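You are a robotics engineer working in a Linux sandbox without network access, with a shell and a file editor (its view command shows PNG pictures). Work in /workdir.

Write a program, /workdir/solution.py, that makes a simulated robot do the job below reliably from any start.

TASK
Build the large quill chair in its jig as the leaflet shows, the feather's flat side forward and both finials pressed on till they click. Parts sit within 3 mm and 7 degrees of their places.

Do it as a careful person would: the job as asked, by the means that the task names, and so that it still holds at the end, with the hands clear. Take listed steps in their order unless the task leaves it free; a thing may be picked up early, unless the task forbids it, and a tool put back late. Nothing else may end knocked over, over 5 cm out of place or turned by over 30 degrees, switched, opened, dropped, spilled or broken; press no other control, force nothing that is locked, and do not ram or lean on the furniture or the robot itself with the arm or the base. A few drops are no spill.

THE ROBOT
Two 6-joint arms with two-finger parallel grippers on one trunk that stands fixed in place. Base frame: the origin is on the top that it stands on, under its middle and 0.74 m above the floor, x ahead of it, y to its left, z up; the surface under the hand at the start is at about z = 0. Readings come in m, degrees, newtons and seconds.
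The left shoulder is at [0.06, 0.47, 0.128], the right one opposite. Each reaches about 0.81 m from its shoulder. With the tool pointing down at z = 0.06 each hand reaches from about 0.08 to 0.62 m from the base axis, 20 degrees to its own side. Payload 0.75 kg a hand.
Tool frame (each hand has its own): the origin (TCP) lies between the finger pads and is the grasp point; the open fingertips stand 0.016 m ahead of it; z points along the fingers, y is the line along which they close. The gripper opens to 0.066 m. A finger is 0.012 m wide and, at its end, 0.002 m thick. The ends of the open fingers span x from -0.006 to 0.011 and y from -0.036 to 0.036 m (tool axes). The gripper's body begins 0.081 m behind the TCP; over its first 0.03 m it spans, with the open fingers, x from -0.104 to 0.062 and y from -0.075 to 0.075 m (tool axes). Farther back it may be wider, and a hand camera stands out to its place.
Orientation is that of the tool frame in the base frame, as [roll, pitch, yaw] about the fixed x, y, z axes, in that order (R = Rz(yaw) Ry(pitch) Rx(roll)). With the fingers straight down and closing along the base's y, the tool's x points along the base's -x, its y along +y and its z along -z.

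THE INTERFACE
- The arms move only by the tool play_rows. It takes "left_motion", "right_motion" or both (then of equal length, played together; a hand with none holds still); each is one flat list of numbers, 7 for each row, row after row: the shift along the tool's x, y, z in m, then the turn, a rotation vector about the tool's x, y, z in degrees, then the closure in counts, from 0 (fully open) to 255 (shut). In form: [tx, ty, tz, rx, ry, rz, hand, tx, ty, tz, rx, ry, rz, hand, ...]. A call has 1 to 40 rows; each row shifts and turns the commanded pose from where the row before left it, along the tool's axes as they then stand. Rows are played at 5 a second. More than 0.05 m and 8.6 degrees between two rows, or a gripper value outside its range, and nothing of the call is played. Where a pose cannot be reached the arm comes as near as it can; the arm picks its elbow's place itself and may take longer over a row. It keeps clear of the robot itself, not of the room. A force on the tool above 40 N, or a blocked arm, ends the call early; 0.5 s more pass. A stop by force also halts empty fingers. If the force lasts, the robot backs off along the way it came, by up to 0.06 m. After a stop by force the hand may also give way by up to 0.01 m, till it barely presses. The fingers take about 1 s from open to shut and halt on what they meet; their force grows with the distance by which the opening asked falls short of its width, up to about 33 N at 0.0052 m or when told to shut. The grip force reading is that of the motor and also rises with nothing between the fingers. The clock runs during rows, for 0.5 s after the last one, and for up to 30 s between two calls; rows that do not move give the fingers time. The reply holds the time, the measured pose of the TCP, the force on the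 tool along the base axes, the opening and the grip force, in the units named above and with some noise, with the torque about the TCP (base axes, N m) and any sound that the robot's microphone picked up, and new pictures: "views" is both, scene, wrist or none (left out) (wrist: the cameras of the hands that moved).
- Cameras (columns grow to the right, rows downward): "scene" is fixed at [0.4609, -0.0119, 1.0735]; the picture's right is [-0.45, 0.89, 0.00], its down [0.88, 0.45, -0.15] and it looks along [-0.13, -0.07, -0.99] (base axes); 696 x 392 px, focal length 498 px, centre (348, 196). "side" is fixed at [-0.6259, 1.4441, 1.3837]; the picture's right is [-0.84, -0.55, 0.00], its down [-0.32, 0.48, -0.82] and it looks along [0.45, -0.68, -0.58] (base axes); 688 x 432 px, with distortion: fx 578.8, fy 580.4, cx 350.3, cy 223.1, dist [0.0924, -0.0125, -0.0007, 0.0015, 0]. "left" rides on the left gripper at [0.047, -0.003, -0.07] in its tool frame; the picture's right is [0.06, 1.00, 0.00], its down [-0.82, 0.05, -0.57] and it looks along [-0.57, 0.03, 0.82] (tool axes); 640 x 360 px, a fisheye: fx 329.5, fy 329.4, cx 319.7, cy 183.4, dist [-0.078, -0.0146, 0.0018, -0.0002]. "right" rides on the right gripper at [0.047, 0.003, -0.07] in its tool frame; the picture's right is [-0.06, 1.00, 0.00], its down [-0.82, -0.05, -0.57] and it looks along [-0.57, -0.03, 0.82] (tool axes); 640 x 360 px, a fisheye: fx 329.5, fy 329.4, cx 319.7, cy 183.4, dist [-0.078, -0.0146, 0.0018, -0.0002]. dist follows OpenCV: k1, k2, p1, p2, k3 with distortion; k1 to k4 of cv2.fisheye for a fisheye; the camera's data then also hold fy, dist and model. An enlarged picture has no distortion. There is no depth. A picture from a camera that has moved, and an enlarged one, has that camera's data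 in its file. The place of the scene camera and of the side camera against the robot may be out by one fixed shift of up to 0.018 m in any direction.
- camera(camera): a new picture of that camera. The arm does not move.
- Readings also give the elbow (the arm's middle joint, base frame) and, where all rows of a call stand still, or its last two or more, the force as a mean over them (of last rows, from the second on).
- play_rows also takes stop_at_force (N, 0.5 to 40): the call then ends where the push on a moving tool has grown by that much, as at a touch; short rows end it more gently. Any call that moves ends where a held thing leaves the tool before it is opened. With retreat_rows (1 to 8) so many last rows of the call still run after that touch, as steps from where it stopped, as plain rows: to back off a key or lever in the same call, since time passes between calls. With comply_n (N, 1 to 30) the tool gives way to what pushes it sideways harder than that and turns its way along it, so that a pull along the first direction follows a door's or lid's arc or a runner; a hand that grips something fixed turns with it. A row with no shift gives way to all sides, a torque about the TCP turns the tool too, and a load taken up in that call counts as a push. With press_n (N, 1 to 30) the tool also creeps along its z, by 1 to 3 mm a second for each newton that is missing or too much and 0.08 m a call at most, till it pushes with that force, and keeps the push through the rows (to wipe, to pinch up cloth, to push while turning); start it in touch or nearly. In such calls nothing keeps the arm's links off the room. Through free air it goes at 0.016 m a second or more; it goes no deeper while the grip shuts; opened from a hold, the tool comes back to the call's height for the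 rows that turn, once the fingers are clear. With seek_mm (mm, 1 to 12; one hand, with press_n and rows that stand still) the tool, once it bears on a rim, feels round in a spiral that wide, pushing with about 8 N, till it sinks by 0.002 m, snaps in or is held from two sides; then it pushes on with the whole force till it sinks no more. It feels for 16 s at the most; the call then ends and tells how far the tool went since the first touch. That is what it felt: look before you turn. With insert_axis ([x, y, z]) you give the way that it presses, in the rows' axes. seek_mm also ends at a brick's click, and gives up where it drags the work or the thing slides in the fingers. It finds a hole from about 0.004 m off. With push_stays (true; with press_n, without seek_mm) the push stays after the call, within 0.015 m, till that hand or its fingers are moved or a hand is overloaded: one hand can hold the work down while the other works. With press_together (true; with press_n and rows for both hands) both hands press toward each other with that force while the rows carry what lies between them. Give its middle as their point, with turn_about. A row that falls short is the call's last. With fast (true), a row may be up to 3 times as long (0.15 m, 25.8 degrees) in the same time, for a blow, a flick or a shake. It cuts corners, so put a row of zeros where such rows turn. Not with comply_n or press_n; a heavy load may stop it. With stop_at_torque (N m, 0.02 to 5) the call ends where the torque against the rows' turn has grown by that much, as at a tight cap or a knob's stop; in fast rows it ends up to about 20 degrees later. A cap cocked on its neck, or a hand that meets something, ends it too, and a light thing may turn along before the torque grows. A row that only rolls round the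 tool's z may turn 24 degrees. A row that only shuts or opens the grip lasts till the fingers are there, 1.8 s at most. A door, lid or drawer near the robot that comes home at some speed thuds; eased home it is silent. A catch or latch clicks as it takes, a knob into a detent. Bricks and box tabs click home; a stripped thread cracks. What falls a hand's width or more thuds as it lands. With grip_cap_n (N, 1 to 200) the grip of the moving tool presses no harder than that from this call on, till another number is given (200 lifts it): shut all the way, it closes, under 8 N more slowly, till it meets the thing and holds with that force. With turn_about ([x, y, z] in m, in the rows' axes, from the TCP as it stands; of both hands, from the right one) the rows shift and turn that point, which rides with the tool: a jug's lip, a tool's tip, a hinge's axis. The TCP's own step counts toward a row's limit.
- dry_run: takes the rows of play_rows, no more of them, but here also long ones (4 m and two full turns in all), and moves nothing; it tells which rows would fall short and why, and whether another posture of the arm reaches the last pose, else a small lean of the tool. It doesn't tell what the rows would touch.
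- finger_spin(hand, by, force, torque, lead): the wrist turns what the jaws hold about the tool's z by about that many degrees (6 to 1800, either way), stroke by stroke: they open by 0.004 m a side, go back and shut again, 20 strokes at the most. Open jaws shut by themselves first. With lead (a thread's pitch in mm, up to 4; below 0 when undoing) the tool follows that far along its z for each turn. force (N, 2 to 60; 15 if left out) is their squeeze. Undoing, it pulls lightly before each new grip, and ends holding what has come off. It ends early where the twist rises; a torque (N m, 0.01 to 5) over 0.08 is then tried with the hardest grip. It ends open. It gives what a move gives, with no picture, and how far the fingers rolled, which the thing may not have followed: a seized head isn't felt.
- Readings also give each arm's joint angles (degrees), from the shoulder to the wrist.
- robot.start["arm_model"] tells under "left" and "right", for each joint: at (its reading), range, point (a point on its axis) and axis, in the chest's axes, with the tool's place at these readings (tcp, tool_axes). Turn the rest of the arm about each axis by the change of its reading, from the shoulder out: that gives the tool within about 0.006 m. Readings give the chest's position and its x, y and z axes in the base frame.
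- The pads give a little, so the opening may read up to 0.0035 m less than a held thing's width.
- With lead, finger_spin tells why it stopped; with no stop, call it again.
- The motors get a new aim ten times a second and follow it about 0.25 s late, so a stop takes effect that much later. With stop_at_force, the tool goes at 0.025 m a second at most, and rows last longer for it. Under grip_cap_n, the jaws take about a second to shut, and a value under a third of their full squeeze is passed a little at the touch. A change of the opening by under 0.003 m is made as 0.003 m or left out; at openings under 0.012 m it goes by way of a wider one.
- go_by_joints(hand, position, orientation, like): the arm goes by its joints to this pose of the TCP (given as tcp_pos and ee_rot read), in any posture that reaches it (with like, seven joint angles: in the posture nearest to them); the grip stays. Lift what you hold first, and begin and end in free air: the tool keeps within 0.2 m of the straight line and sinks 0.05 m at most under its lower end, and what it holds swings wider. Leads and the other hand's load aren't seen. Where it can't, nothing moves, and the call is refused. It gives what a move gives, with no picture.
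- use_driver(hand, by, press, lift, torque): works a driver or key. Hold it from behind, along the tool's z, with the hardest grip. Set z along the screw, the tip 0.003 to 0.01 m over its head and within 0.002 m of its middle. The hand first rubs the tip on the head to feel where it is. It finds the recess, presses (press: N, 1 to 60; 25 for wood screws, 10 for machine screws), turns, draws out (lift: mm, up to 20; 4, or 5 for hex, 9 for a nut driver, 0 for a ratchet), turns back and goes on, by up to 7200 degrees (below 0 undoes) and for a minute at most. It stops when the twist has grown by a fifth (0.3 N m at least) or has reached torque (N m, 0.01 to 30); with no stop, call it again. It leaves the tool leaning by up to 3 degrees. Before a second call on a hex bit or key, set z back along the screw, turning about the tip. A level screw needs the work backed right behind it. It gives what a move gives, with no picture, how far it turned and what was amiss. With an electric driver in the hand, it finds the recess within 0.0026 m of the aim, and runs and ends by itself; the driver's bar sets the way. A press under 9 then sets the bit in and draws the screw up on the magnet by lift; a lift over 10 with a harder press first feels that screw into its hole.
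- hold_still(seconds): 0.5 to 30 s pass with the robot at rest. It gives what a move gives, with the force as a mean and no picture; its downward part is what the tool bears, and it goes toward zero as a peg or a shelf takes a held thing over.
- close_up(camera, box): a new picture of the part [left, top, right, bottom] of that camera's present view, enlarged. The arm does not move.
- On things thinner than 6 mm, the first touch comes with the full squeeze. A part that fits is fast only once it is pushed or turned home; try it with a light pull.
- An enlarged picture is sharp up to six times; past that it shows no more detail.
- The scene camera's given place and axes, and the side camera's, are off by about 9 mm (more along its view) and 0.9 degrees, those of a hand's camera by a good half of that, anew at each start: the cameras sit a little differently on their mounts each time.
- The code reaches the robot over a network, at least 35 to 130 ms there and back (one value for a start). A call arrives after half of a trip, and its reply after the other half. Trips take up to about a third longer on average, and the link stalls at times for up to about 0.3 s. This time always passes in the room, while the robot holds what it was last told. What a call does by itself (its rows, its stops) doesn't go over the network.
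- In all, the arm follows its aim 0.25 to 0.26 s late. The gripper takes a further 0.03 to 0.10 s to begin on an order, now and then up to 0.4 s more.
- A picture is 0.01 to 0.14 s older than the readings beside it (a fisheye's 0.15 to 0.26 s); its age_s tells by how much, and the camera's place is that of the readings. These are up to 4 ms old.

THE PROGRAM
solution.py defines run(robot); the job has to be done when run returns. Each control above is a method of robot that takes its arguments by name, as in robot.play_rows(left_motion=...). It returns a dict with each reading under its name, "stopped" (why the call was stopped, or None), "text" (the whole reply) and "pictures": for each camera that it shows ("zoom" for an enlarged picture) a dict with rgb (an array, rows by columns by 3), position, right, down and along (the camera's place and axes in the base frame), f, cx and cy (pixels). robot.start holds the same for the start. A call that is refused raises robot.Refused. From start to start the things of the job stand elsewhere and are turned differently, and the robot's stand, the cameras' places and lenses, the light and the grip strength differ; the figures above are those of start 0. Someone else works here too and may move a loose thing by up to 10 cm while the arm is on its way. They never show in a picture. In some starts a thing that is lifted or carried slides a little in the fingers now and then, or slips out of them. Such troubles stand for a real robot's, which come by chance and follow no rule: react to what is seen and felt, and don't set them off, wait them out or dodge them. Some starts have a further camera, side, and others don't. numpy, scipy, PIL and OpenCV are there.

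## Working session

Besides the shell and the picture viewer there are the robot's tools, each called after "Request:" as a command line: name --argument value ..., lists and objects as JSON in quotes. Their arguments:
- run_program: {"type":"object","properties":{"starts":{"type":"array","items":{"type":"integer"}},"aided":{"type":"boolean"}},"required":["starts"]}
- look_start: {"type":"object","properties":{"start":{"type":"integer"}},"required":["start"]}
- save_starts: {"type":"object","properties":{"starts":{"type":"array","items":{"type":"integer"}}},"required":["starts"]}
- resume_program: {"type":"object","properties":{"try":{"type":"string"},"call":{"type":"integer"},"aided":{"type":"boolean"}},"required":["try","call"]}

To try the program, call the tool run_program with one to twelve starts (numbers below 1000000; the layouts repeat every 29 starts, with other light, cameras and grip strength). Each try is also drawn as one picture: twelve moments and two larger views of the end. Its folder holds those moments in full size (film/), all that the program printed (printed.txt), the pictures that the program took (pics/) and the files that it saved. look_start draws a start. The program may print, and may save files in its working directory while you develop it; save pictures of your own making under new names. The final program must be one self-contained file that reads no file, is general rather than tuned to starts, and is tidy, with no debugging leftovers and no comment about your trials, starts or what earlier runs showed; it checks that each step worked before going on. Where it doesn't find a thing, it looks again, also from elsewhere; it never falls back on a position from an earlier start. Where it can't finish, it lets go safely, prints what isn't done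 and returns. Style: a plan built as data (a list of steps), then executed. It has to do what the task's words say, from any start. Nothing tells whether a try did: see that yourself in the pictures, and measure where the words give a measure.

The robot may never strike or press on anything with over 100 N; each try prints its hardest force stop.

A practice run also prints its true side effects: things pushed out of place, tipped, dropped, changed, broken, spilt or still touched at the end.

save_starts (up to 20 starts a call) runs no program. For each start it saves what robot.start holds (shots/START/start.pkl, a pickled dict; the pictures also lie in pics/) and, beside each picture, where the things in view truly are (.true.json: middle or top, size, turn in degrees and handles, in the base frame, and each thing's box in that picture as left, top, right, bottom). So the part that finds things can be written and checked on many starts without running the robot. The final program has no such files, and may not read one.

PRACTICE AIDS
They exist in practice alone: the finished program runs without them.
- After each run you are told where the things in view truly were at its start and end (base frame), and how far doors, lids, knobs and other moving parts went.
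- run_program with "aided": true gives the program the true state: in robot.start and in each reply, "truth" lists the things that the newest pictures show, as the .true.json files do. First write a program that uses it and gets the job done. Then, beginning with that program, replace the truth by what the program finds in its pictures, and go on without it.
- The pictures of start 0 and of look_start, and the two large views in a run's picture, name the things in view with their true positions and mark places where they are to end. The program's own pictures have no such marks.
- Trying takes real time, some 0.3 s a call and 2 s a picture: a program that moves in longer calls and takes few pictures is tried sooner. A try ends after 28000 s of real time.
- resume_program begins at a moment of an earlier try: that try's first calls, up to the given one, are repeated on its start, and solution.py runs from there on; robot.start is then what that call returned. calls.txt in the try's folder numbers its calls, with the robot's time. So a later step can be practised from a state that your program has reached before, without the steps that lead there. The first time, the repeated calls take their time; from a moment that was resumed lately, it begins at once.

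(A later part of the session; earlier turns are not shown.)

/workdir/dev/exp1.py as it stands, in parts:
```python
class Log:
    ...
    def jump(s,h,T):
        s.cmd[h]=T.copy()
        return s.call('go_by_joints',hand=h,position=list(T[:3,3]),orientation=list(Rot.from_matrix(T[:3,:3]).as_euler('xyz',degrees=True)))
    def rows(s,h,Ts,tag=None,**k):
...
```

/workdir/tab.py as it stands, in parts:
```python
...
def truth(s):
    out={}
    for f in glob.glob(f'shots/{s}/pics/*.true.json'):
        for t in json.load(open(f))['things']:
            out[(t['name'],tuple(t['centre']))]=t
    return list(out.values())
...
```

View /workdir/pics/m.png

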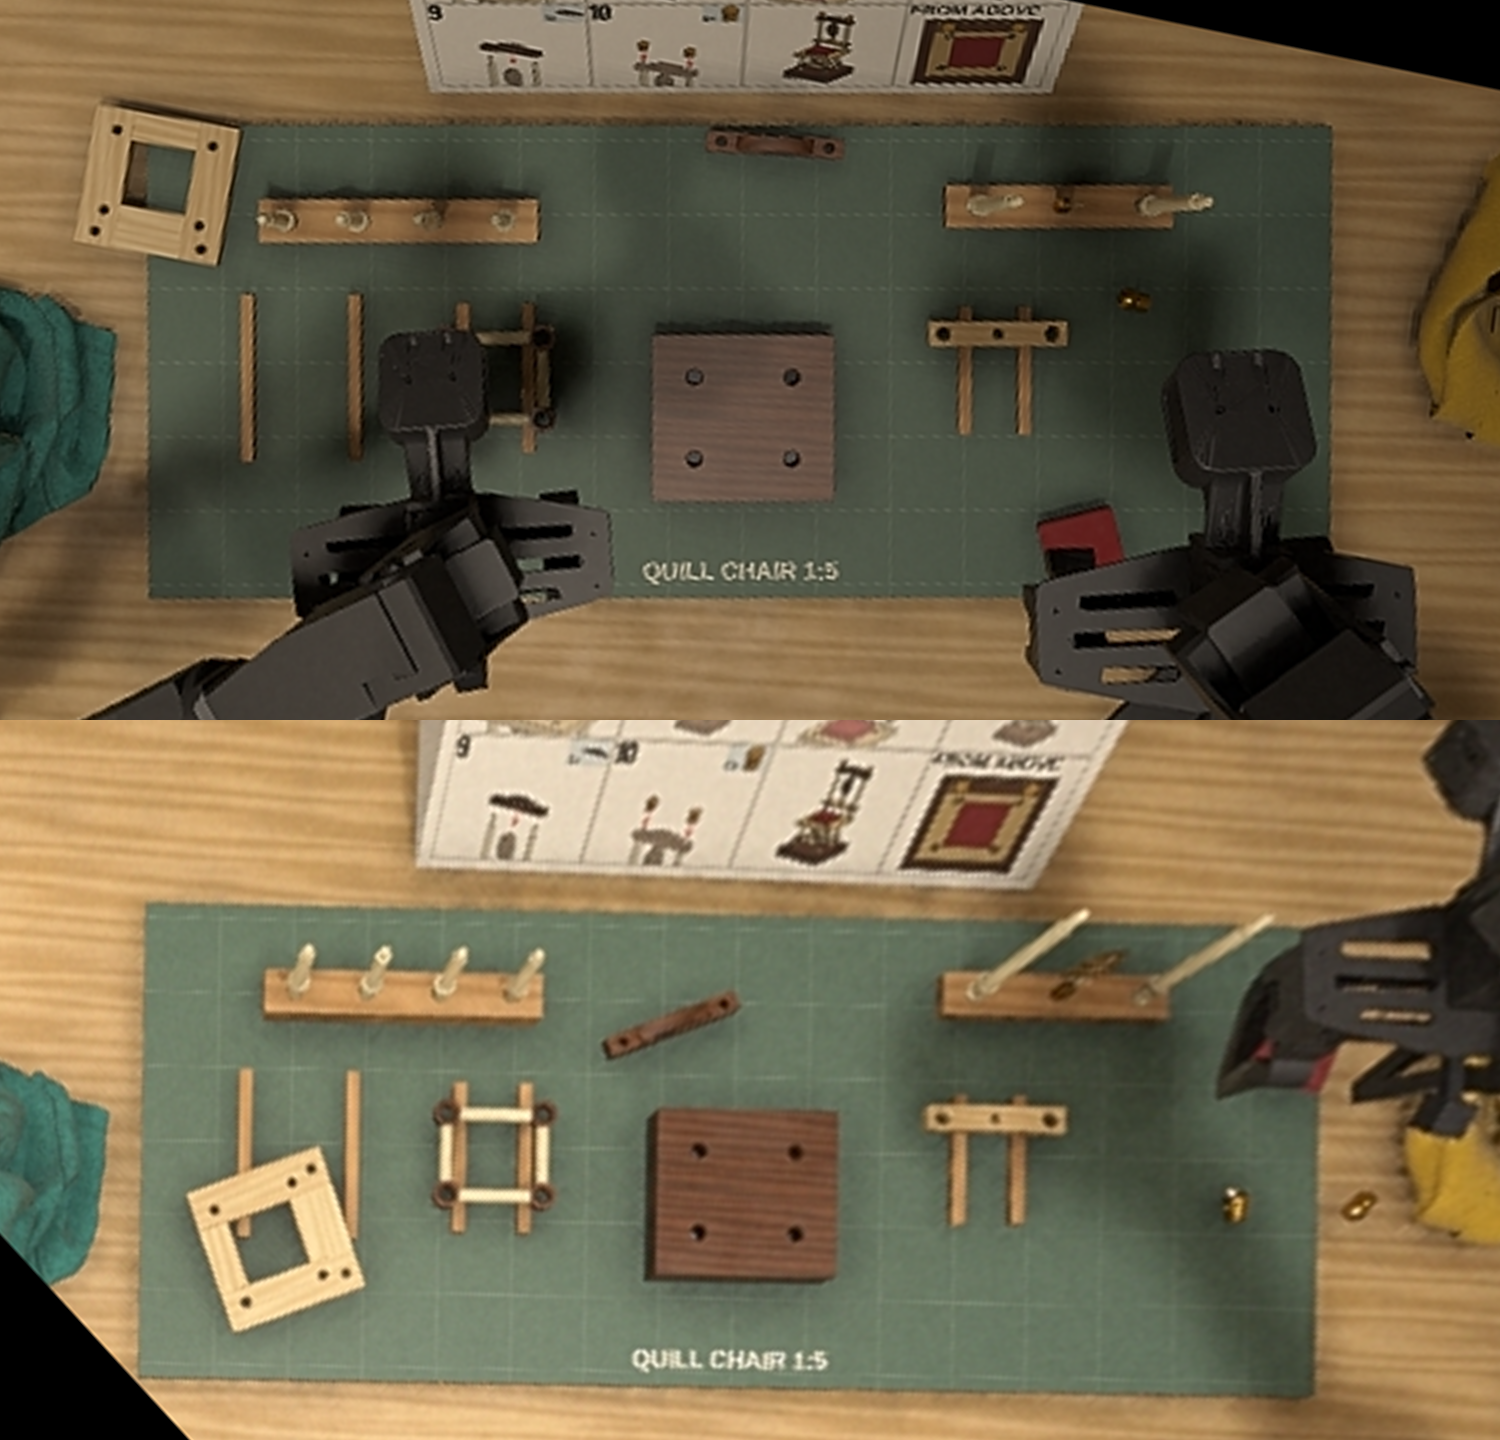

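View /workdir/pics/a.png

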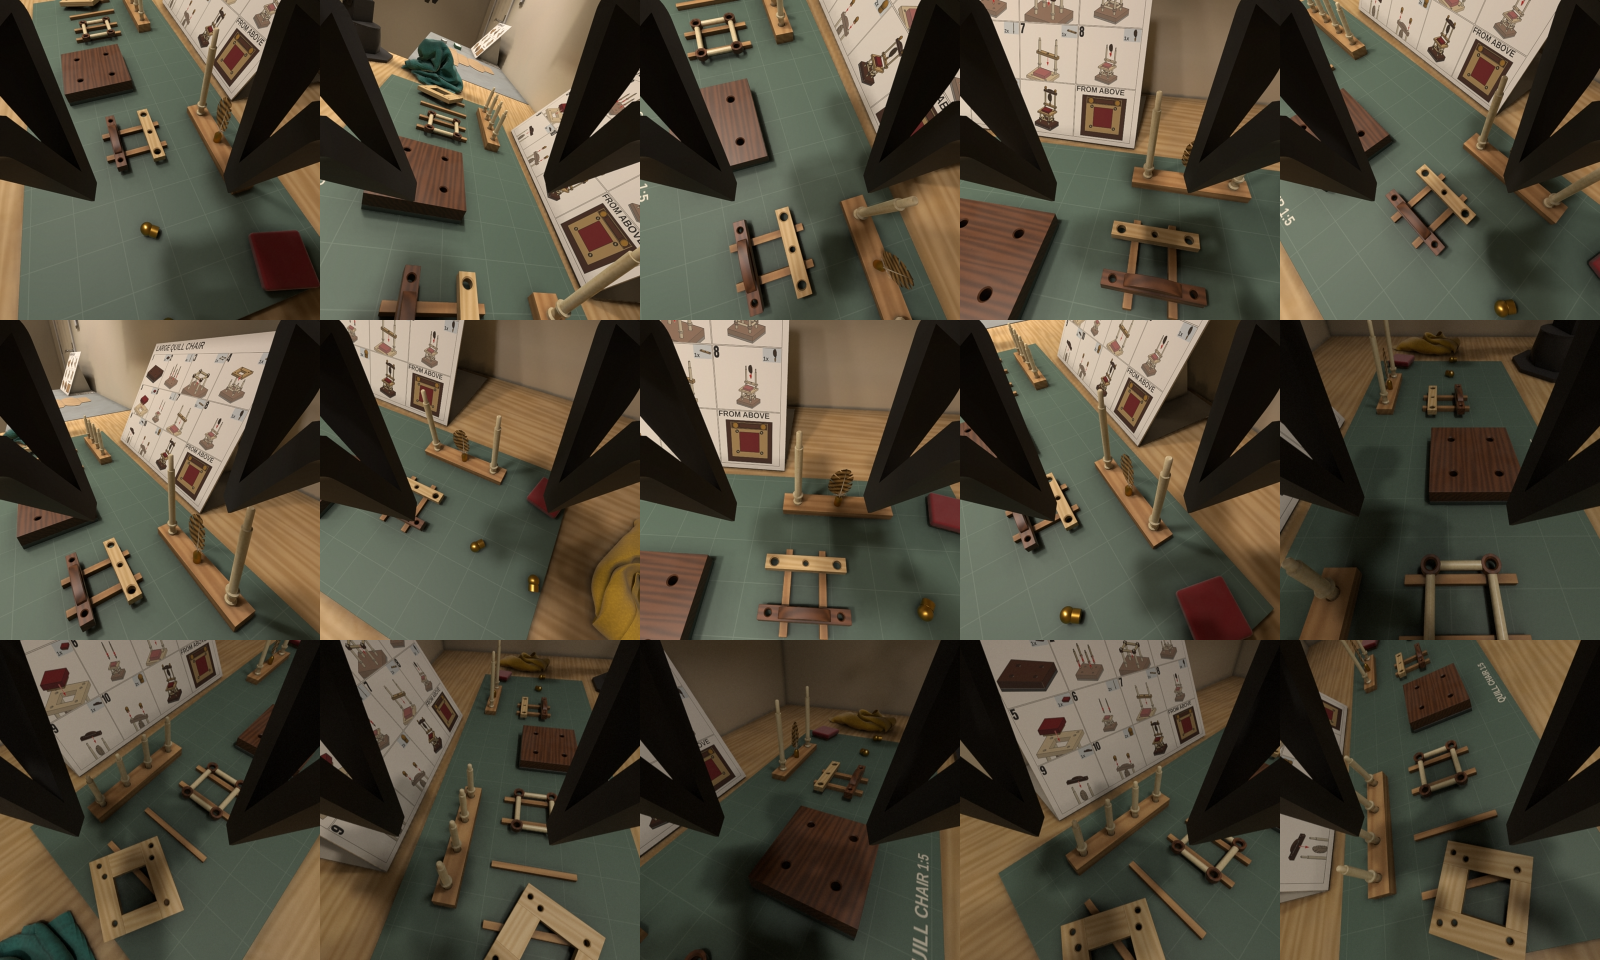

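```bash
cd /workdir/dev; cat > p1_geom.py <<'E'
import cv2
import numpy as np
from scipy.spatial.transform import Rotation

DEG = np.pi / 180
X, Y, Z = np.eye(3)


# ---------------------------------------------------------------- poses (millimetres, radians)

def rot(axis, angle):
    x, y, z = axis
    k = np.array([[0, -z, y], [z, 0, -x], [-y, x, 0]])
    return np.eye(3) + np.sin(angle) * k + (1 - np.cos(angle)) * k @ k


def pose(p=(0, 0, 0), r=np.eye(3)):
    t = np.eye(4)
    t[:3, :3], t[:3, 3] = r, p
    return t


def flat(x, y, z, yaw=0.0):
    return pose((x, y, z), rot(Z, yaw))


def inv(t):
    return pose(-t[:3, :3].T @ t[:3, 3], t[:3, :3].T)


def apply(t, points):
    return np.asarray(points, float) @ t[:3, :3].T + t[:3, 3]


def turn_of(r):
    return Rotation.from_matrix(r).as_rotvec()


def from_twist(v):
    return pose(v[:3], Rotation.from_rotvec(v[3:]).as_matrix())


def to_twist(t):
    return np.r_[t[:3, 3], turn_of(t[:3, :3])]


def unit(v):
    v = np.asarray(v, float)
    return v / np.maximum(np.linalg.norm(v, axis=-1, keepdims=True), 1e-9)


def norm(v):
    return float(np.linalg.norm(v))


def yaw_of(t):
    return np.arctan2(t[1, 0], t[0, 0])


def lean_of(t):
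    return np.arccos(np.clip(t[2, 2], -1, 1))


def wrap(angle, period=2 * np.pi):
    return (angle + period / 2) % period - period / 2


def spread(shift, turn):
    """A diagonal covariance of a pose from deviations in mm and degrees."""
    return np.diag(np.r_[np.ones(3) * shift, np.ones(3) * turn * DEG] ** 2)


# ---------------------------------------------------------------- shapes

class Shape:
    """The edges by which a thing is seen and the solids by which it hides or blocks others."""

    SKIN = 0.25

    def __init__(self, step=0.6):
        self.step = step
        self.samples = np.zeros((0, 13))
        self.boxes, self.rods, self.balls = [], [], []

    def _add(self, points, tangents, ridge=0, mouth=(0, 0, 0, 0, 0, 0)):
        extra = np.tile(np.r_[ridge, mouth], (len(points), 1))
        self.samples = np.vstack([self.samples, np.hstack([points, tangents, extra])])

    def line(self, a, b, ridge=0):
        a, b = np.array(a, float), np.array(b, float)
        n = max(2, int(norm(b - a) / self.step + 0.37))
        s = (np.arange(n)[:, None] + 0.5) / n
        self._add(a + s * (b - a), np.tile((b - a) / n, (n, 1)), ridge)

    def circle(self, centre, radius, **more):
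        n = int(2 * np.pi * radius / self.step + 0.37)
        a = np.arange(n) * 2 * np.pi / n
        out = np.c_[np.cos(a), np.sin(a), 0 * a]
        self._add(np.array(centre) + radius * out, np.cross(Z, out) * 2 * np.pi * radius / n, **more)

    def hole(self, x, y, z, rim, bore, side=1):
        """A countersunk hole in a face at height z that looks up (side 1) or down (side -1)."""
        self.circle((x, y, z), rim)
        self.circle((x, y, z - side * (rim - bore)), bore, mouth=(x, y, z, rim, side, 0))

    def frame(self, lo, hi):
        ends = np.array([lo, hi], float)
        for k in range(3):
            for i in (0, 1):
                for j in (0, 1):
                    a = np.zeros(3)
                    a[(k + 1) % 3], a[(k + 2) % 3] = ends[i, (k + 1) % 3], ends[j, (k + 2) % 3]
                    self.line(a + np.eye(3)[k] * lo[k], a + np.eye(3)[k] * hi[k])

    def box(self, lo, hi, edges=True):
        self.boxes.append(np.array([lo, hi], float))
        if edges:
            self.frame(lo, hi)

    def rod(self, a, b, radius, edges=True):
        self.rods.append((np.array(a, float), np.array(b, float), radius, edges))

    def drum(self, z0, z1, radius, rims=(0, 1), at=(0, 0)):
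        self.rod((*at, z0), (*at, z1), radius)
        for k in rims:
            self.circle((*at, (z0, z1)[k]), radius)

    def outline(self, eye):
        """Edge points, their spacing vectors, line widths, and where their sight lines begin."""
        s = self.samples
        p, start, ok = s[:, :3], s[:, :3].copy(), np.ones(len(s), bool)
        sunk = s[:, 10] > 0
        if sunk.any():
            m, ray = s[sunk], eye - p[sunk]
            k = (m[:, 9] - m[:, 2]) / (ray[:, 2] + 1e-9)
            start[sunk] = m[:, :3] + ray * k[:, None]
            ok[sunk] = (k > 0) & (np.linalg.norm(start[sunk] - m[:, 7:10], axis=1) < m[:, 10] - 0.2)
        parts = [(p, s[:, 3:6])]
        for a, b, radius, edges in self.rods:
            if edges:
                axis = unit(b - a)
                to = eye - a - axis * ((eye - a) @ axis)
                c = min(radius / max(norm(to), 1e-6), 1.0)
                n = max(2, int(norm(b - a) / self.step + 0.37))
                along = a + (np.arange(n)[:, None] + 0.5) / n * (b - a)
                for side in (1, -1):
                    out = unit(to) * c + side * np.sqrt(1 - c * c) * np.cross(axis, unit(to))
                    parts.append((along + radius * out, np.tile((b - a) / n, (n, 1))))
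        for centre, radius in self.balls:
            to = unit(eye - centre)
            c = min(radius / norm(eye - centre), 1.0)
            u = unit(np.cross(to, (0.3, 0.5, 0.81)))
            a = np.arange(72)[:, None] * 5 * DEG
            out = np.cos(a) * u + np.sin(a) * np.cross(to, u)
            parts.append((centre + radius * (to * c + np.sqrt(1 - c * c) * out),
                          np.cross(to, out) * radius * 5 * DEG))
        p, t = np.vstack([q[0] for q in parts]), np.vstack([q[1] for q in parts])
        more = len(p) - len(s)
        return (p, t, np.r_[s[:, 6], np.zeros(more)], np.vstack([start, p[len(s):]]),
                np.r_[ok, np.ones(more, bool)])

    def hides(self, points, eye, skin=SKIN):
        """Which of the sight lines from the points to the eye pass through a solid."""
        d = eye - points
        hit = np.zeros(len(points), bool)
        for lo, hi in self.boxes:
            t0, t1 = (lo + skin - points) / (d + 1e-12), (hi - skin - points) / (d + 1e-12)
            hit |= np.maximum(np.minimum(t0, t1).max(1), 0) < np.minimum(np.maximum(t0, t1).min(1), 1)
        for a, b, radius, _ in self.rods:
            axis = unit(b - a)
            h, dh = (points - a) @ axis, d @ axis + 1e-12
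            o, e = points - a - h[:, None] * axis, d - dh[:, None] * axis
            ee, oe = (e * e).sum(1) + 1e-12, (o * e).sum(1)
            root = np.sqrt(np.maximum(oe * oe - ee * ((o * o).sum(1) - (radius - skin) ** 2), 0))
            t0, t1 = (skin - h) / dh, (norm(b - a) - skin - h) / dh
            hit |= (np.maximum(np.maximum((-oe - root) / ee, np.minimum(t0, t1)), 0)
                    < np.minimum(np.minimum((-oe + root) / ee, np.maximum(t0, t1)), 1))
        for centre, radius in self.balls:
            k = np.clip(((centre - points) * d).sum(1) / (d * d).sum(1), 0, 1)
            hit |= np.linalg.norm(points + k[:, None] * d - centre, axis=1) < radius - skin
        return hit

    def gap(self, points):
        """The distance of each point from the nearest solid, negative inside."""
        best = np.full(len(points), 1e3)
        for lo, hi in self.boxes:
            q = np.abs(points - (lo + hi) / 2) - (hi - lo) / 2
            best = np.minimum(best, np.linalg.norm(np.maximum(q, 0), axis=1) + np.minimum(q.max(1), 0))
        for a, b, radius, _ in self.rods:
            axis = unit(b - a)
            o = points - (a + b) / 2
            h = o @ axis
            q = np.c_[np.linalg.norm(o - h[:, None] * axis, axis=1) - radius, np.abs(h) - norm(b - a) / 2]
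            best = np.minimum(best, np.linalg.norm(np.maximum(q, 0), axis=1) + np.minimum(q.max(1), 0))
        for centre, radius in self.balls:
            best = np.minimum(best, np.linalg.norm(points - centre, axis=1) - radius)
        return best
E
cat > models0.py <<'E'
from p1_geom import *
P=dict(lr_x0=80,lr_x1=110,lr_y0=134,lr_y1=323,lr_z=28,pr_x0=90,pr_x1=120,pr_y0=-290,pr_y1=-136,pr_z=24,
 bw=4.5,bz=18,sb_y0=260,sb_y1=332,sb_x0=-66,sb_x1=46,tb_y0=143,tb_y1=187,tb_x0=-60,tb_x1=40,rb_y0=-190,rb_y1=-150,rb_x0=-48,rb_x1=38,
 mat_x=160,mat_y=400,gx=0,gy=0,grid=50,
 hx=27,hy=32,j_rim=6.2,j_bore=5,j_x=55,j_y=60,j_z=26,
 l_r=4.5,l_c=7,l_c0=32,l_c1=35.5,l_sh=78,l_t=3,l_top=87,l_tip=2.2,
 p_r=4.5,p_c=6.8,p_a0=11,p_a1=14,p_b0=26,p_b1=29,p_sh=114,p_t=3,p_top=133,p_tip=2.2,
 s_R=9,s_rim=6.5,s_bore=5.2,s_bar=3.5,s_h=9,
 e_x0=-38,e_x1=54,e_y=48,e_h=10,e_ox0=-21,e_ox1=21,e_oy=21,e_rim=4.5,e_bore=3.4,px=44,py=37,
 b_x=8,b_y=46,b_h=9,b_rim=6.3,b_bore=5.1,b_mrim=4.3,b_mbore=3.3,
 c_x=6.5,c_y=46,c_h=12,c_rim=4.4,c_bore=3.4,c_ax=4.5,c_ay=26,c_top=21,
 d_w=26,d_z0=7,d_h=18,d_pw=20.5,d_r=3,
 f_r=7,f_h=9.5,f_R=7.5,f_zc=12.5,f_bore=3.3,
 t_r=4.5,t_z0=11,t_z1=25)
class O: pass
def build(P):
    p=O(); p.__dict__.update(P); S={}
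    s=S['board']=Shape(2.0)
    s.box((-p.mat_x,-p.mat_y,0),(p.mat_x,p.mat_y,10),False)
    c=[(-p.mat_x,-p.mat_y,10),(p.mat_x,-p.mat_y,10),(p.mat_x,p.mat_y,10),(-p.mat_x,p.mat_y,10)]
    for i in range(4): s.line(c[i],c[i-1])
    for i in range(-3,4): s.line((p.grid*i+p.gx,-395,10),(p.grid*i+p.gx,395,10),1)
    for i in range(-7,8): s.line((-155,p.grid*i+p.gy,10),(155,p.grid*i+p.gy,10),1)
    s.box((p.lr_x0,p.lr_y0,10),(p.lr_x1,p.lr_y1,p.lr_z)); s.box((p.pr_x0,p.pr_y0,10),(p.pr_x1,p.pr_y1,p.pr_z))
    for k in('sb','tb','rb'):
        for y in (P[k+'_y0'],P[k+'_y1']): s.box((P[k+'_x0'],y-p.bw,10),(P[k+'_x1'],y+p.bw,p.bz))
    H=[(a*p.hx,b*p.hy) for a in(1,-1) for b in(1,-1)]
    s=S['jig']=Shape(1.0); s.box((-p.j_x,-p.j_y,0),(p.j_x,p.j_y,p.j_z))
    for x,y in H: s.hole(x,y,p.j_z,p.j_rim,p.j_bore)
    s=S['leg']=Shape(); s.drum(0,p.l_c0,p.l_r,(0,)); s.drum(p.l_c0,p.l_c1,p.l_c); s.drum(p.l_c1,p.l_sh,p.l_r,(1,)); s.drum(p.l_sh,p.l_top-1,p.l_t,()); s.circle((0,0,p.l_top),p.l_tip)
    s=S['post']=Shape(); s.drum(0,p.p_a0,p.p_t,(0,)); s.drum(p.p_a0,p.p_a1,p.p_c); s.drum(p.p_a1,p.p_b0,p.p_r,()); s.drum(p.p_b0,p.p_b1,p.p_c); s.drum(p.p_b1,p.p_sh,p.p_r,(1,)); s.drum(p.p_sh,p.p_top-1,p.p_t,()); s.circle((0,0,p.p_top),p.p_tip)
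    s=S['stretcher']=Shape()
    for x,y in H: s.drum(0,p.s_h,p.s_R,at=(x,y)); s.hole(x,y,p.s_h,p.s_rim,p.s_bore)
    for a in(1,-1): s.rod((a*p.hx,-p.hy+8,p.s_h/2),(a*p.hx,p.hy-8,p.s_h/2),p.s_bar); s.rod((-p.hx+8,a*p.hy,p.s_h/2),(p.hx-8,a*p.hy,p.s_h/2),p.s_bar)
    s=S['seat']=Shape(0.8); s.frame((p.e_x0,-p.e_y,0),(p.e_x1,p.e_y,p.e_h)); s.frame((p.e_ox0,-p.e_oy,0),(p.e_ox1,p.e_oy,p.e_h))
    s.box((p.e_x0,-p.e_y,0),(p.e_ox0,p.e_y,p.e_h),False); s.box((p.e_ox1,-p.e_y,0),(p.e_x1,p.e_y,p.e_h),False); s.box((p.e_x0,-p.e_y,0),(p.e_x1,-p.e_oy,p.e_h),False); s.box((p.e_x0,p.e_oy,0),(p.e_x1,p.e_y,p.e_h),False)
    for x,y in H+[(p.px,p.py),(p.px,-p.py)]: s.hole(x,y,p.e_h,p.e_rim,p.e_bore)
    s=S['rail']=Shape(); s.box((-p.b_x,-p.b_y,0),(p.b_x,p.b_y,p.b_h)); s.hole(0,0,p.b_h,p.b_mrim,p.b_mbore)
    for a in(1,-1): s.hole(0,a*p.py,p.b_h,p.b_rim,p.b_bore)
    s=S['crest']=Shape(); s.box((-p.c_x,-p.c_y,0),(p.c_x,p.c_y,p.c_h)); s.box((-p.c_ax,-p.c_ay,p.c_h-1),(p.c_ax,p.c_ay,p.c_h+4),False); s.box((-p.c_ax,-p.c_ay*.65,p.c_h-1),(p.c_ax,p.c_ay*.65,p.c_top-1),False)
    for a in(1,-1): s.hole(0,a*p.py,p.c_h,p.c_rim,p.c_bore)
    s=S['pad']=Shape(1.0); s.box((-p.d_pw,-p.d_pw,0),(p.d_pw,p.d_pw,p.d_z0+1))
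    w=p.d_w-p.d_r; za,zb=p.d_z0+p.d_r,p.d_h-p.d_r
    s.box((-p.d_w,-w,za),(p.d_w,w,zb),False); s.box((-w,-p.d_w,za),(w,p.d_w,zb),False); s.box((-w,-w,p.d_z0),(w,w,p.d_h),False)
    K=[(w,w),(-w,w),(-w,-w),(w,-w)]
    for i in range(4):
        for z in(za,zb): s.rod((*K[i],z),(*K[i-1],z),p.d_r)
        s.rod((*K[i],za),(*K[i],zb),p.d_r)
    s=S['finial']=Shape(0.4); s.drum(0,p.f_h,p.f_r); s.circle((0,0,0),p.f_bore); s.balls.append((np.array([0,0,p.f_zc]),p.f_R))
    s=S['feather']=Shape(0.4); s.drum(p.t_z0,p.t_z1,p.t_r,(0,)); s.box((-0.6,-13,38),(0.6,13,80),False)
    return S
E
cat > p3_see.py <<'E'
# ---------------------------------------------------------------- seeing

class Body:
    """A thing with its believed pose: in the mat's frame, or in the camera's while it rides along."""

    def __init__(self, name, shape, place, cov=None, rides=False):
        self.name, self.shape, self.pose, self.cov, self.rides = name, shape, place, cov, rides
        self.seen, self.share = 0, 0.0


def sample(image, points):
    p = np.asarray(points, np.float32)
    rows = p.reshape(len(p), -1, 2)
    out = [cv2.remap(image, rows[i:i + 30000, :, 0], rows[i:i + 30000, :, 1], cv2.INTER_LINEAR,
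                     borderMode=cv2.BORDER_REPLICATE) for i in range(0, len(rows), 30000)]
    return np.concatenate(out).reshape(p.shape[:-1] + image.shape[2:])


class View:
    """An undistorted picture, its gradients, and the believed pose of its camera."""

    def __init__(self, picture, place=None, cov=None):
        self.f, self.centre = picture["f"], np.array([picture["cx"], picture["cy"]]) - HALF_PIXEL
        self.rgb = np.asarray(picture["rgb"], np.float32)
        self.size = np.array(self.rgb.shape[1::-1])
        self.given = pose(np.array(picture["position"]) * 1000,
                          from_axes(picture["right"], picture["down"], picture["along"]))
        self.pose, self.cov = place, cov
        self.smooth = cv2.GaussianBlur(self.rgb, (0, 0), 1.0)
        r, g, b = cv2.split(self.smooth)
        mixed = cv2.merge([(r + g + b) / 3, 1.2 * (r - g), 0.5 * (g - b)])
        self.grey = np.ascontiguousarray(mixed[..., 0])
        self.gx, self.gy = (cv2.Sobel(mixed, cv2.CV_32F, i, 1 - i, scale=1 / 8) for i in (1, 0))
        self.noise = float(np.percentile(np.sqrt((self.gx ** 2 + self.gy ** 2).sum(2)), 35)) + 0.05
        self.blocked = np.zeros(self.rgb.shape[:2], np.uint8)

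    def project(self, points):
        return points[..., :2] / np.maximum(points[..., 2:], 1.0) * self.f + self.centre

    def inside(self, uv, border=4):
        return ((uv > border) & (uv < self.size - 1 - border)).all(-1)

    def relative(self, body):
        return body.pose if body.rides else inv(self.pose) @ body.pose

    def edges(self, body, others, spacing=6.0):
        """The body's visible edge points (own frame) with their directions and line widths."""
        to_cam = self.relative(body)
        p, t, ridge, start, ok = body.shape.outline(inv(to_cam)[:3, 3])
        c = apply(to_cam, p)
        uv = self.project(c)
        length = np.linalg.norm(self.project(apply(to_cam, p + t)) - uv, axis=1)
        run = np.floor(np.cumsum(np.minimum(length, spacing) / (spacing * (1 + ridge))))
        ok = ok & (c[:, 2] > 15) & self.inside(uv) & (np.diff(run, prepend=0) > 0)
        keep = np.flatnonzero(ok)
        if not body.name.endswith("finger"):
            keep = keep[self.blocked[uv[keep, 1].astype(int), uv[keep, 0].astype(int)] == 0]
        for other in others:
            if len(keep):
                back = inv(self.relative(other))
                skin = Shape.SKIN if other is body or not body.name == "mat" else -0.5
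                keep = keep[~other.shape.hides(apply(back @ to_cam, start[keep]), back[:3, 3], skin)]
        return p[keep], t[keep], ridge[keep], keep

    def response(self, uv, normal, width, reach):
        """How much the picture looks like an edge (or a thin pale line) along each normal."""
        steps = np.arange(-reach - 1, reach + 2)
        along = np.c_[-normal[:, 1], normal[:, 0]]
        line = uv[:, None] + steps[:, None] * normal[:, None]
        out = np.zeros(line.shape[:2])
        k = width == 0
        if k.any():
            gx, gy = (sum(sample(g, line[k] + s * along[k, None]) for s in (-2, 0, 2)) / 3
                      for g in (self.gx, self.gy))
            nx, ny = normal[k, 0, None, None], normal[k, 1, None, None]
            out[k] = (np.linalg.norm(gx * nx + gy * ny, axis=2)
                      - 0.7 * np.linalg.norm(gy * nx - gx * ny, axis=2))
        k = ~k
        if k.any():
            side = (width[k, None] * normal[k])[:, None]
            a, mid, b = (sum(sample(self.grey, line[k] + o * side + s * along[k, None])
                             for s in (-6, -3, 0, 3, 6)) / 5 for o in (-1, 0, 1))
            out[k] = 0.9 * (mid - (a + b) / 2 - 0.4 * np.abs(a - b))
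        return np.maximum(out, 0)

    def match(self, body, marks, reach):
        """For each edge point: its normal, the nearest good edge in the picture, and its weight."""
        p, t, ridge = marks[:3]
        to_cam = self.relative(body)
        c = apply(to_cam, p)
        uv = self.project(c)
        along = unit(self.project(apply(to_cam, p + 0.2 * t)) - uv)
        normal = np.c_[along[:, 1], -along[:, 0]]
        width = np.where(ridge > 0, np.maximum(2.5, 1.3 * self.f / np.maximum(c[:, 2], 15)), 0)
        g = self.response(uv, normal, width, reach)
        mid = g[:, 1:-1]
        floor = 1.5 * self.noise + 0.006 * sample(self.grey, uv[:, None])
        strength = mid ** 2 / (mid ** 2 + (1.5 * floor) ** 2) * (mid > 0.7 * floor)
        steps = np.arange(-reach, reach + 1)
        score = strength * (mid / (mid.max(1, keepdims=True) + 1e-6)) ** 0.3
        score = score * ((mid >= g[:, :-2]) & (mid > g[:, 2:])) * np.exp(-(steps / (reach + 0.5)) ** 2)
        best, rows = score.argmax(1), np.arange(len(p))
        a, b, c = g[rows, best], g[rows, best + 1], g[rows, best + 2]
        shift = steps[best] + np.clip(0.5 * (a - c) / np.minimum(a - 2 * b + c, -1e-6), -0.5, 0.5)
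        return normal, uv + shift[:, None] * normal, strength[rows, best] * (score[rows, best] > 0)

    def slopes(self, body, p, normal, found):
        """Each point's distance from its edge, and how that changes with the camera and the body."""
        to_cam = self.relative(body)
        c = apply(to_cam, p)
        z = np.maximum(c[:, 2:], 15)
        g = np.c_[normal, -(normal * c[:, :2] / z).sum(1)] * self.f / z
        own = g @ to_cam[:3, :3]
        miss = ((found - self.project(c)) * normal).sum(1)
        return miss, -np.c_[g, np.cross(c, g)] * (not body.rides), np.c_[own, np.cross(p, own)]


def from_axes(*axes):
    u, _, vt = np.linalg.svd(np.array(axes, float).T)
    return u @ vt


HALF_PIXEL = 0.5
E
cat > devlib.py <<'E'
import json,glob,pickle,os,sys
exec(open('/workdir/dev/p1_geom.py').read()); exec(open('/workdir/dev/p3_see.py').read())
np.set_printoptions(precision=2,suppress=True,linewidth=200)
def loadpic(f):
    c=json.load(open(f[:-3]+'json')); c['rgb']=cv2.imread(f)[...,::-1].copy(); return c
def draw(v,bodies,scale=1,gain=None):
    im=v.rgb[...,::-1]; im=np.clip(im*(gain or 200/np.percentile(im,98)),0,255).astype(np.uint8)
    im=np.ascontiguousarray(cv2.resize(im,None,fx=scale,fy=scale,interpolation=cv2.INTER_CUBIC))
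    for b in bodies:
        m=v.edges(b,bodies,5)
        if not len(m[0]): continue
        n,fd,w=v.match(b,m,3); uv=v.project(apply(v.relative(b),m[0])); d=np.abs(((fd-uv)*n).sum(1))
        for p,ww,dd in zip(uv,w,d):
            cv2.circle(im,tuple(int(x) for x in ((p+.5)*scale-.5)*16),int(10*scale**.5),(0,255,0) if ww>.3 and dd<1.2 else (0,0,255),-1,cv2.LINE_AA,4)
    return im[::-1,::-1]
def sheet(ims,n,name='m'):
    ims=list(ims)+[ims[0]*0]*(-len(ims)%n)
    cv2.imwrite(f'/workdir/pics/{name}.png',np.vstack([np.hstack(ims[i:i+n]) for i in range(0,len(ims),n)]))
E
```

```text
(no output)
```

```bash
cd /workdir/dev; python3 - <<'E'
s=open('p3_see.py').read()
s=s.replace('''def from_axes(*axes):''','''def fit(view, bodies, used, free, reaches=(9, 6, 4, 2)):
    """Move the camera and the free bodies, within their beliefs, till the used ones' edges lie on the picture's."""
    items = [view] + list(free)
    priors = [(item.pose.copy(), np.linalg.inv(item.cov)) for item in items]
    n = 6 * len(items)
    for reach in reaches:
        pairs = []
        for body in used:
            marks = view.edges(body, bodies)
            body.seen, body.share = len(marks[0]), 0.0
            if body.seen:
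                pairs.append((body, marks[0], *view.match(body, marks, reach)))
        for _ in range(4):
            h, g = np.zeros((n, n)), np.zeros(n)
            for k, (item, (start, info)) in enumerate(zip(items, priors)):
                span = slice(6 * k, 6 * k + 6)
                h[span, span] = info
                g[span] = -info @ to_twist(inv(start) @ item.pose)
            for body, p, normal, found, strength in pairs:
                miss, by_camera, by_body = view.slopes(body, p, normal, found)
                j = np.zeros((len(p), n))
                j[:, :6] = by_camera
                if body in free:
                    k = items.index(body)
                    j[:, 6 * k:6 * k + 6] = by_body
                w = strength / (1 + (miss / (0.45 * reach)) ** 2) ** 2 / (1.2 + 0.1 * reach) ** 2
                h += j.T @ (j * w[:, None])
                g += j.T @ (w * miss)
                body.share = float(np.mean((strength > 0.3) & (np.abs(miss) < 1.5)))
            step = np.linalg.solve(h, g)
            for k, item in enumerate(items):
                item.pose = item.pose @ from_twist(step[6 * k:6 * k + 6])
    cov = np.linalg.inv(h)
    for k, item in enumerate(items):
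        item.cov = cov[6 * k:6 * k + 6, 6 * k:6 * k + 6]


def edge_maps(view, blur):
    """Per edge direction, how much more of such an edge lies near each pixel than is usual around it."""
    if blur not in view.maps:
        floor = 2.5 * view.noise + 0.012 * view.grey
        disc = cv2.getStructuringElement(cv2.MORPH_ELLIPSE, (2 * blur + 1,) * 2)
        maps = []
        for a in np.arange(8) * np.pi / 8:
            c, s = np.float32(np.cos(a)), np.float32(np.sin(a))
            g = np.maximum(np.sqrt(((c * view.gx + s * view.gy) ** 2).sum(2))
                           - 1.2 * np.sqrt(((c * view.gy - s * view.gx) ** 2).sum(2)), 0)
            g = cv2.GaussianBlur(cv2.dilate(g / (g + 2 * floor), disc), (0, 0), 0.5 * blur + 0.3)
            maps.append(np.pad(g - 0.7 * cv2.blur(g, (10 * blur + 11,) * 2), 1))
        view.maps[blur] = np.array(maps)
    return view.maps[blur]


def rate(view, p, t, places, blur, masked=True):
    """The mean edge evidence for the points p with directions t at each of many poses in the camera's frame."""
    maps, scores = edge_maps(view, blur), []
    for i in range(0, len(places), 2000):
        m = places[i:i + 2000].astype(np.float32)
        c = p.astype(np.float32) @ m[:, :3, :3].transpose(0, 2, 1) + m[:, None, :3, 3]
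        d = t.astype(np.float32) @ m[:, :3, :3].transpose(0, 2, 1)
        z = np.maximum(c[..., 2], 1)
        x, y = c[..., 0] / z, c[..., 1] / z
        turn = np.arctan2(d[..., 0] - x * d[..., 2], y * d[..., 2] - d[..., 1])
        u, v = (np.clip(k * view.f + o + 1.5, 0, n + 1).astype(int) for k, o, n in zip((x, y), view.centre, view.size))
        value = maps[np.rint(turn * 8 / np.pi).astype(int) % 8, v, u]
        if masked:
            value = value * (np.pad(view.blocked, 1)[v, u] == 0)
        scores.append(value.mean(1))
    return np.concatenate(scores)


def grid(*axes):
    return np.stack(np.meshgrid(*axes, indexing="ij"), -1).reshape(-1, len(axes))


def from_twists(v):
    t = np.tile(np.eye(4), (len(v), 1, 1))
    t[:, :3, :3], t[:, :3, 3] = Rotation.from_rotvec(v[:, 3:]).as_matrix(), v[:, :3]
    return t


def peaks(scores, where, apart, count):
    """The best few places that differ from each other by more than apart in some coordinate."""
    scores, best = scores.copy(), []
    while len(best) < count and scores.max() > -1:
        best.append(int(scores.argmax()))
        scores[(np.abs(where - where[best[-1]]) <= apart).all(1)] = -9
    return best


def swivel(view, bodies, used, angle):
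    """Camera poses, turned by up to the angle, from which the used bodies fit the picture best."""
    p, t = [], []
    for body in used:
        a, b, ridge, _ = view.edges(body, bodies, 8)
        to_cam = view.relative(body)
        p.append(apply(to_cam, a[ridge == 0]))
        t.append(b[ridge == 0] @ to_cam[:3, :3].T)
    p, t = np.vstack(p), np.vstack(t)
    if len(p) < 20:
        return []
    thin = slice(None, None, len(p) // 300 + 1)
    step = max(angle / 11, 3 / view.f)
    side = np.arange(-angle, angle + 1e-6, step)
    turns = grid(side, side, side[::2])
    moves = from_twists(np.c_[0 * turns, turns])
    scores = rate(view, p[thin], t[thin], moves, int(np.clip(step * view.f * 0.7, 2, 8)))
    return [view.pose @ inv(moves[k]) for k in peaks(scores, turns, 3.1 * step, 3)]


def from_axes(*axes):''').replace('''        self.blocked = np.zeros(self.rgb.shape[:2], np.uint8)
''','''        self.blocked = np.zeros(self.rgb.shape[:2], np.uint8)
        self.maps = {}
''')
open('p3_see.py','w').write(s)
s=open('models0.py').read().replace('from p1_geom import *\n','')
s+='''
def world(S,truth,y0):
    B=[Body('mat',S['board'],np.eye(4),spread(1e-3,1e-3))]
    nm={'weighted chair jig':'jig','swan quill leg':'leg','quill stretcher frame':'stretcher','maple seat frame':'seat','long quill post':'post','maple back rail':'rail','feather splat':'feather','arched crest rail':'crest','drop-in seat pad':'pad','brass finial':'finial'}
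    for t in truth:
        if t['name'] not in nm: continue
        n=nm[t['name']]; c=np.array(t['centre'])*1000-[360,y0*1000,0]; yaw=(t['yaw']+90)*DEG
        T=flat(c[0],c[1],t['foot_top_z'][0]*1000,yaw); cov=spread(.3,.2)
        if n=='seat': T=flat(c[0],c[1],c[2]-5,yaw)@pose((-8,0,0)); cov=spread(2,(5,5,1))
        if n=='finial': T=flat(*c,t['yaw']*DEG)@pose(r=rot(X,86*DEG))@pose((0,0,-10)); cov=spread(2,10)
        if n in('leg','post','feather'): cov=spread(.3,.5)
        B.append(Body(n,S[n],T,cov))
    return B
'''
open('models0.py','w').write(s)
E
cat > cal1.py <<'E'
from devlib import *
exec(open('models0.py').read())
sys.path.insert(0,'..'); os.chdir('..'); from tab import truth; os.chdir('dev')
import time
S=build(P); out={}
for st in (0,29,3):
    os.chdir('..'); tr=truth(st); os.chdir('dev')
    L=pickle.load(open(f'../runs/008_start{st}/log.pkl','rb'))
    E=[e for e in L if e['call']=='close_up']; ims=[]
    for h in ('right','left'):
        EE=[e for e in E if (e['n']<137)==(h=='right')]
        pics=[loadpic(f"../runs/008_start{st}/pics/{e['n']:03d}_zoom.png") for e in EE]
        mx=np.percentile([cv2.blur(p['rgb'].max(2),(3,3)) for p in pics],85,axis=0); mask=cv2.dilate((mx<0.45*np.median(mx)).astype('uint8'),np.ones((11,11)))
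        for e,p in zip(EE,pics):
            t0=time.time()
            B=world(S,tr,-0.08); v=View(p); v.blocked=mask; v.pose=pose((-360,80,0))@v.given
            used=[b for b in B if b.name not in('seat','finial','pad')]
            best=None; start=v.pose
            for T in swivel(v,B,used,8*DEG):
                v.pose=T; v.cov=spread(12,3); fit(v,B,used,[],(12,9,6,4,3,2))
                sc=sum(b.seen*b.share for b in used)
                if best is None or sc>best[0]: best=(sc,v.pose,v.cov,sum(b.seen for b in used))
            v.pose=best[1]; d=to_twist(inv(start)@v.pose)
            if st==0: print(st,h,e['n'],e['tag'],int(best[0]),best[3],d[:3],d[3:]/DEG,np.sqrt(np.diag(best[2]))[:3],round(time.time()-t0,1))
            out[st,e['n']]=(h,v.pose,best[0]/best[3],v.given,mask)
            ims.append(draw(v,B))
    if st==0: sheet([ims[i] for i in (0,3,12,27,30,40)],3)
pickle.dump(out,open('cal1.pkl','wb'))
E
python3 cal1.py
```

```text
Traceback (most recent call last):
  File "/workdir/dev/cal1.py", line 12, in <module>
    pics=[loadpic(f"../runs/008_start{st}/pics/{e['n']:03d}_zoom.png") for e in EE]
          ~~~~~~~^^^^^^^^^^^^^^^^^^^^^^^^^^^^^^^^^^^^^^^^^^^^^^^^^^^^^
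  File "/workdir/dev/devlib.py", line 5, in loadpic
    c=json.load(open(f[:-3]+'json')); c['rgb']=cv2.imread(f)[...,::-1].copy(); return c
                ~~~~^^^^^^^^^^^^^^^
FileNotFoundError: [Errno 2] No such file or directory: '../runs/008_start0/pics/004_zoom.json'
```

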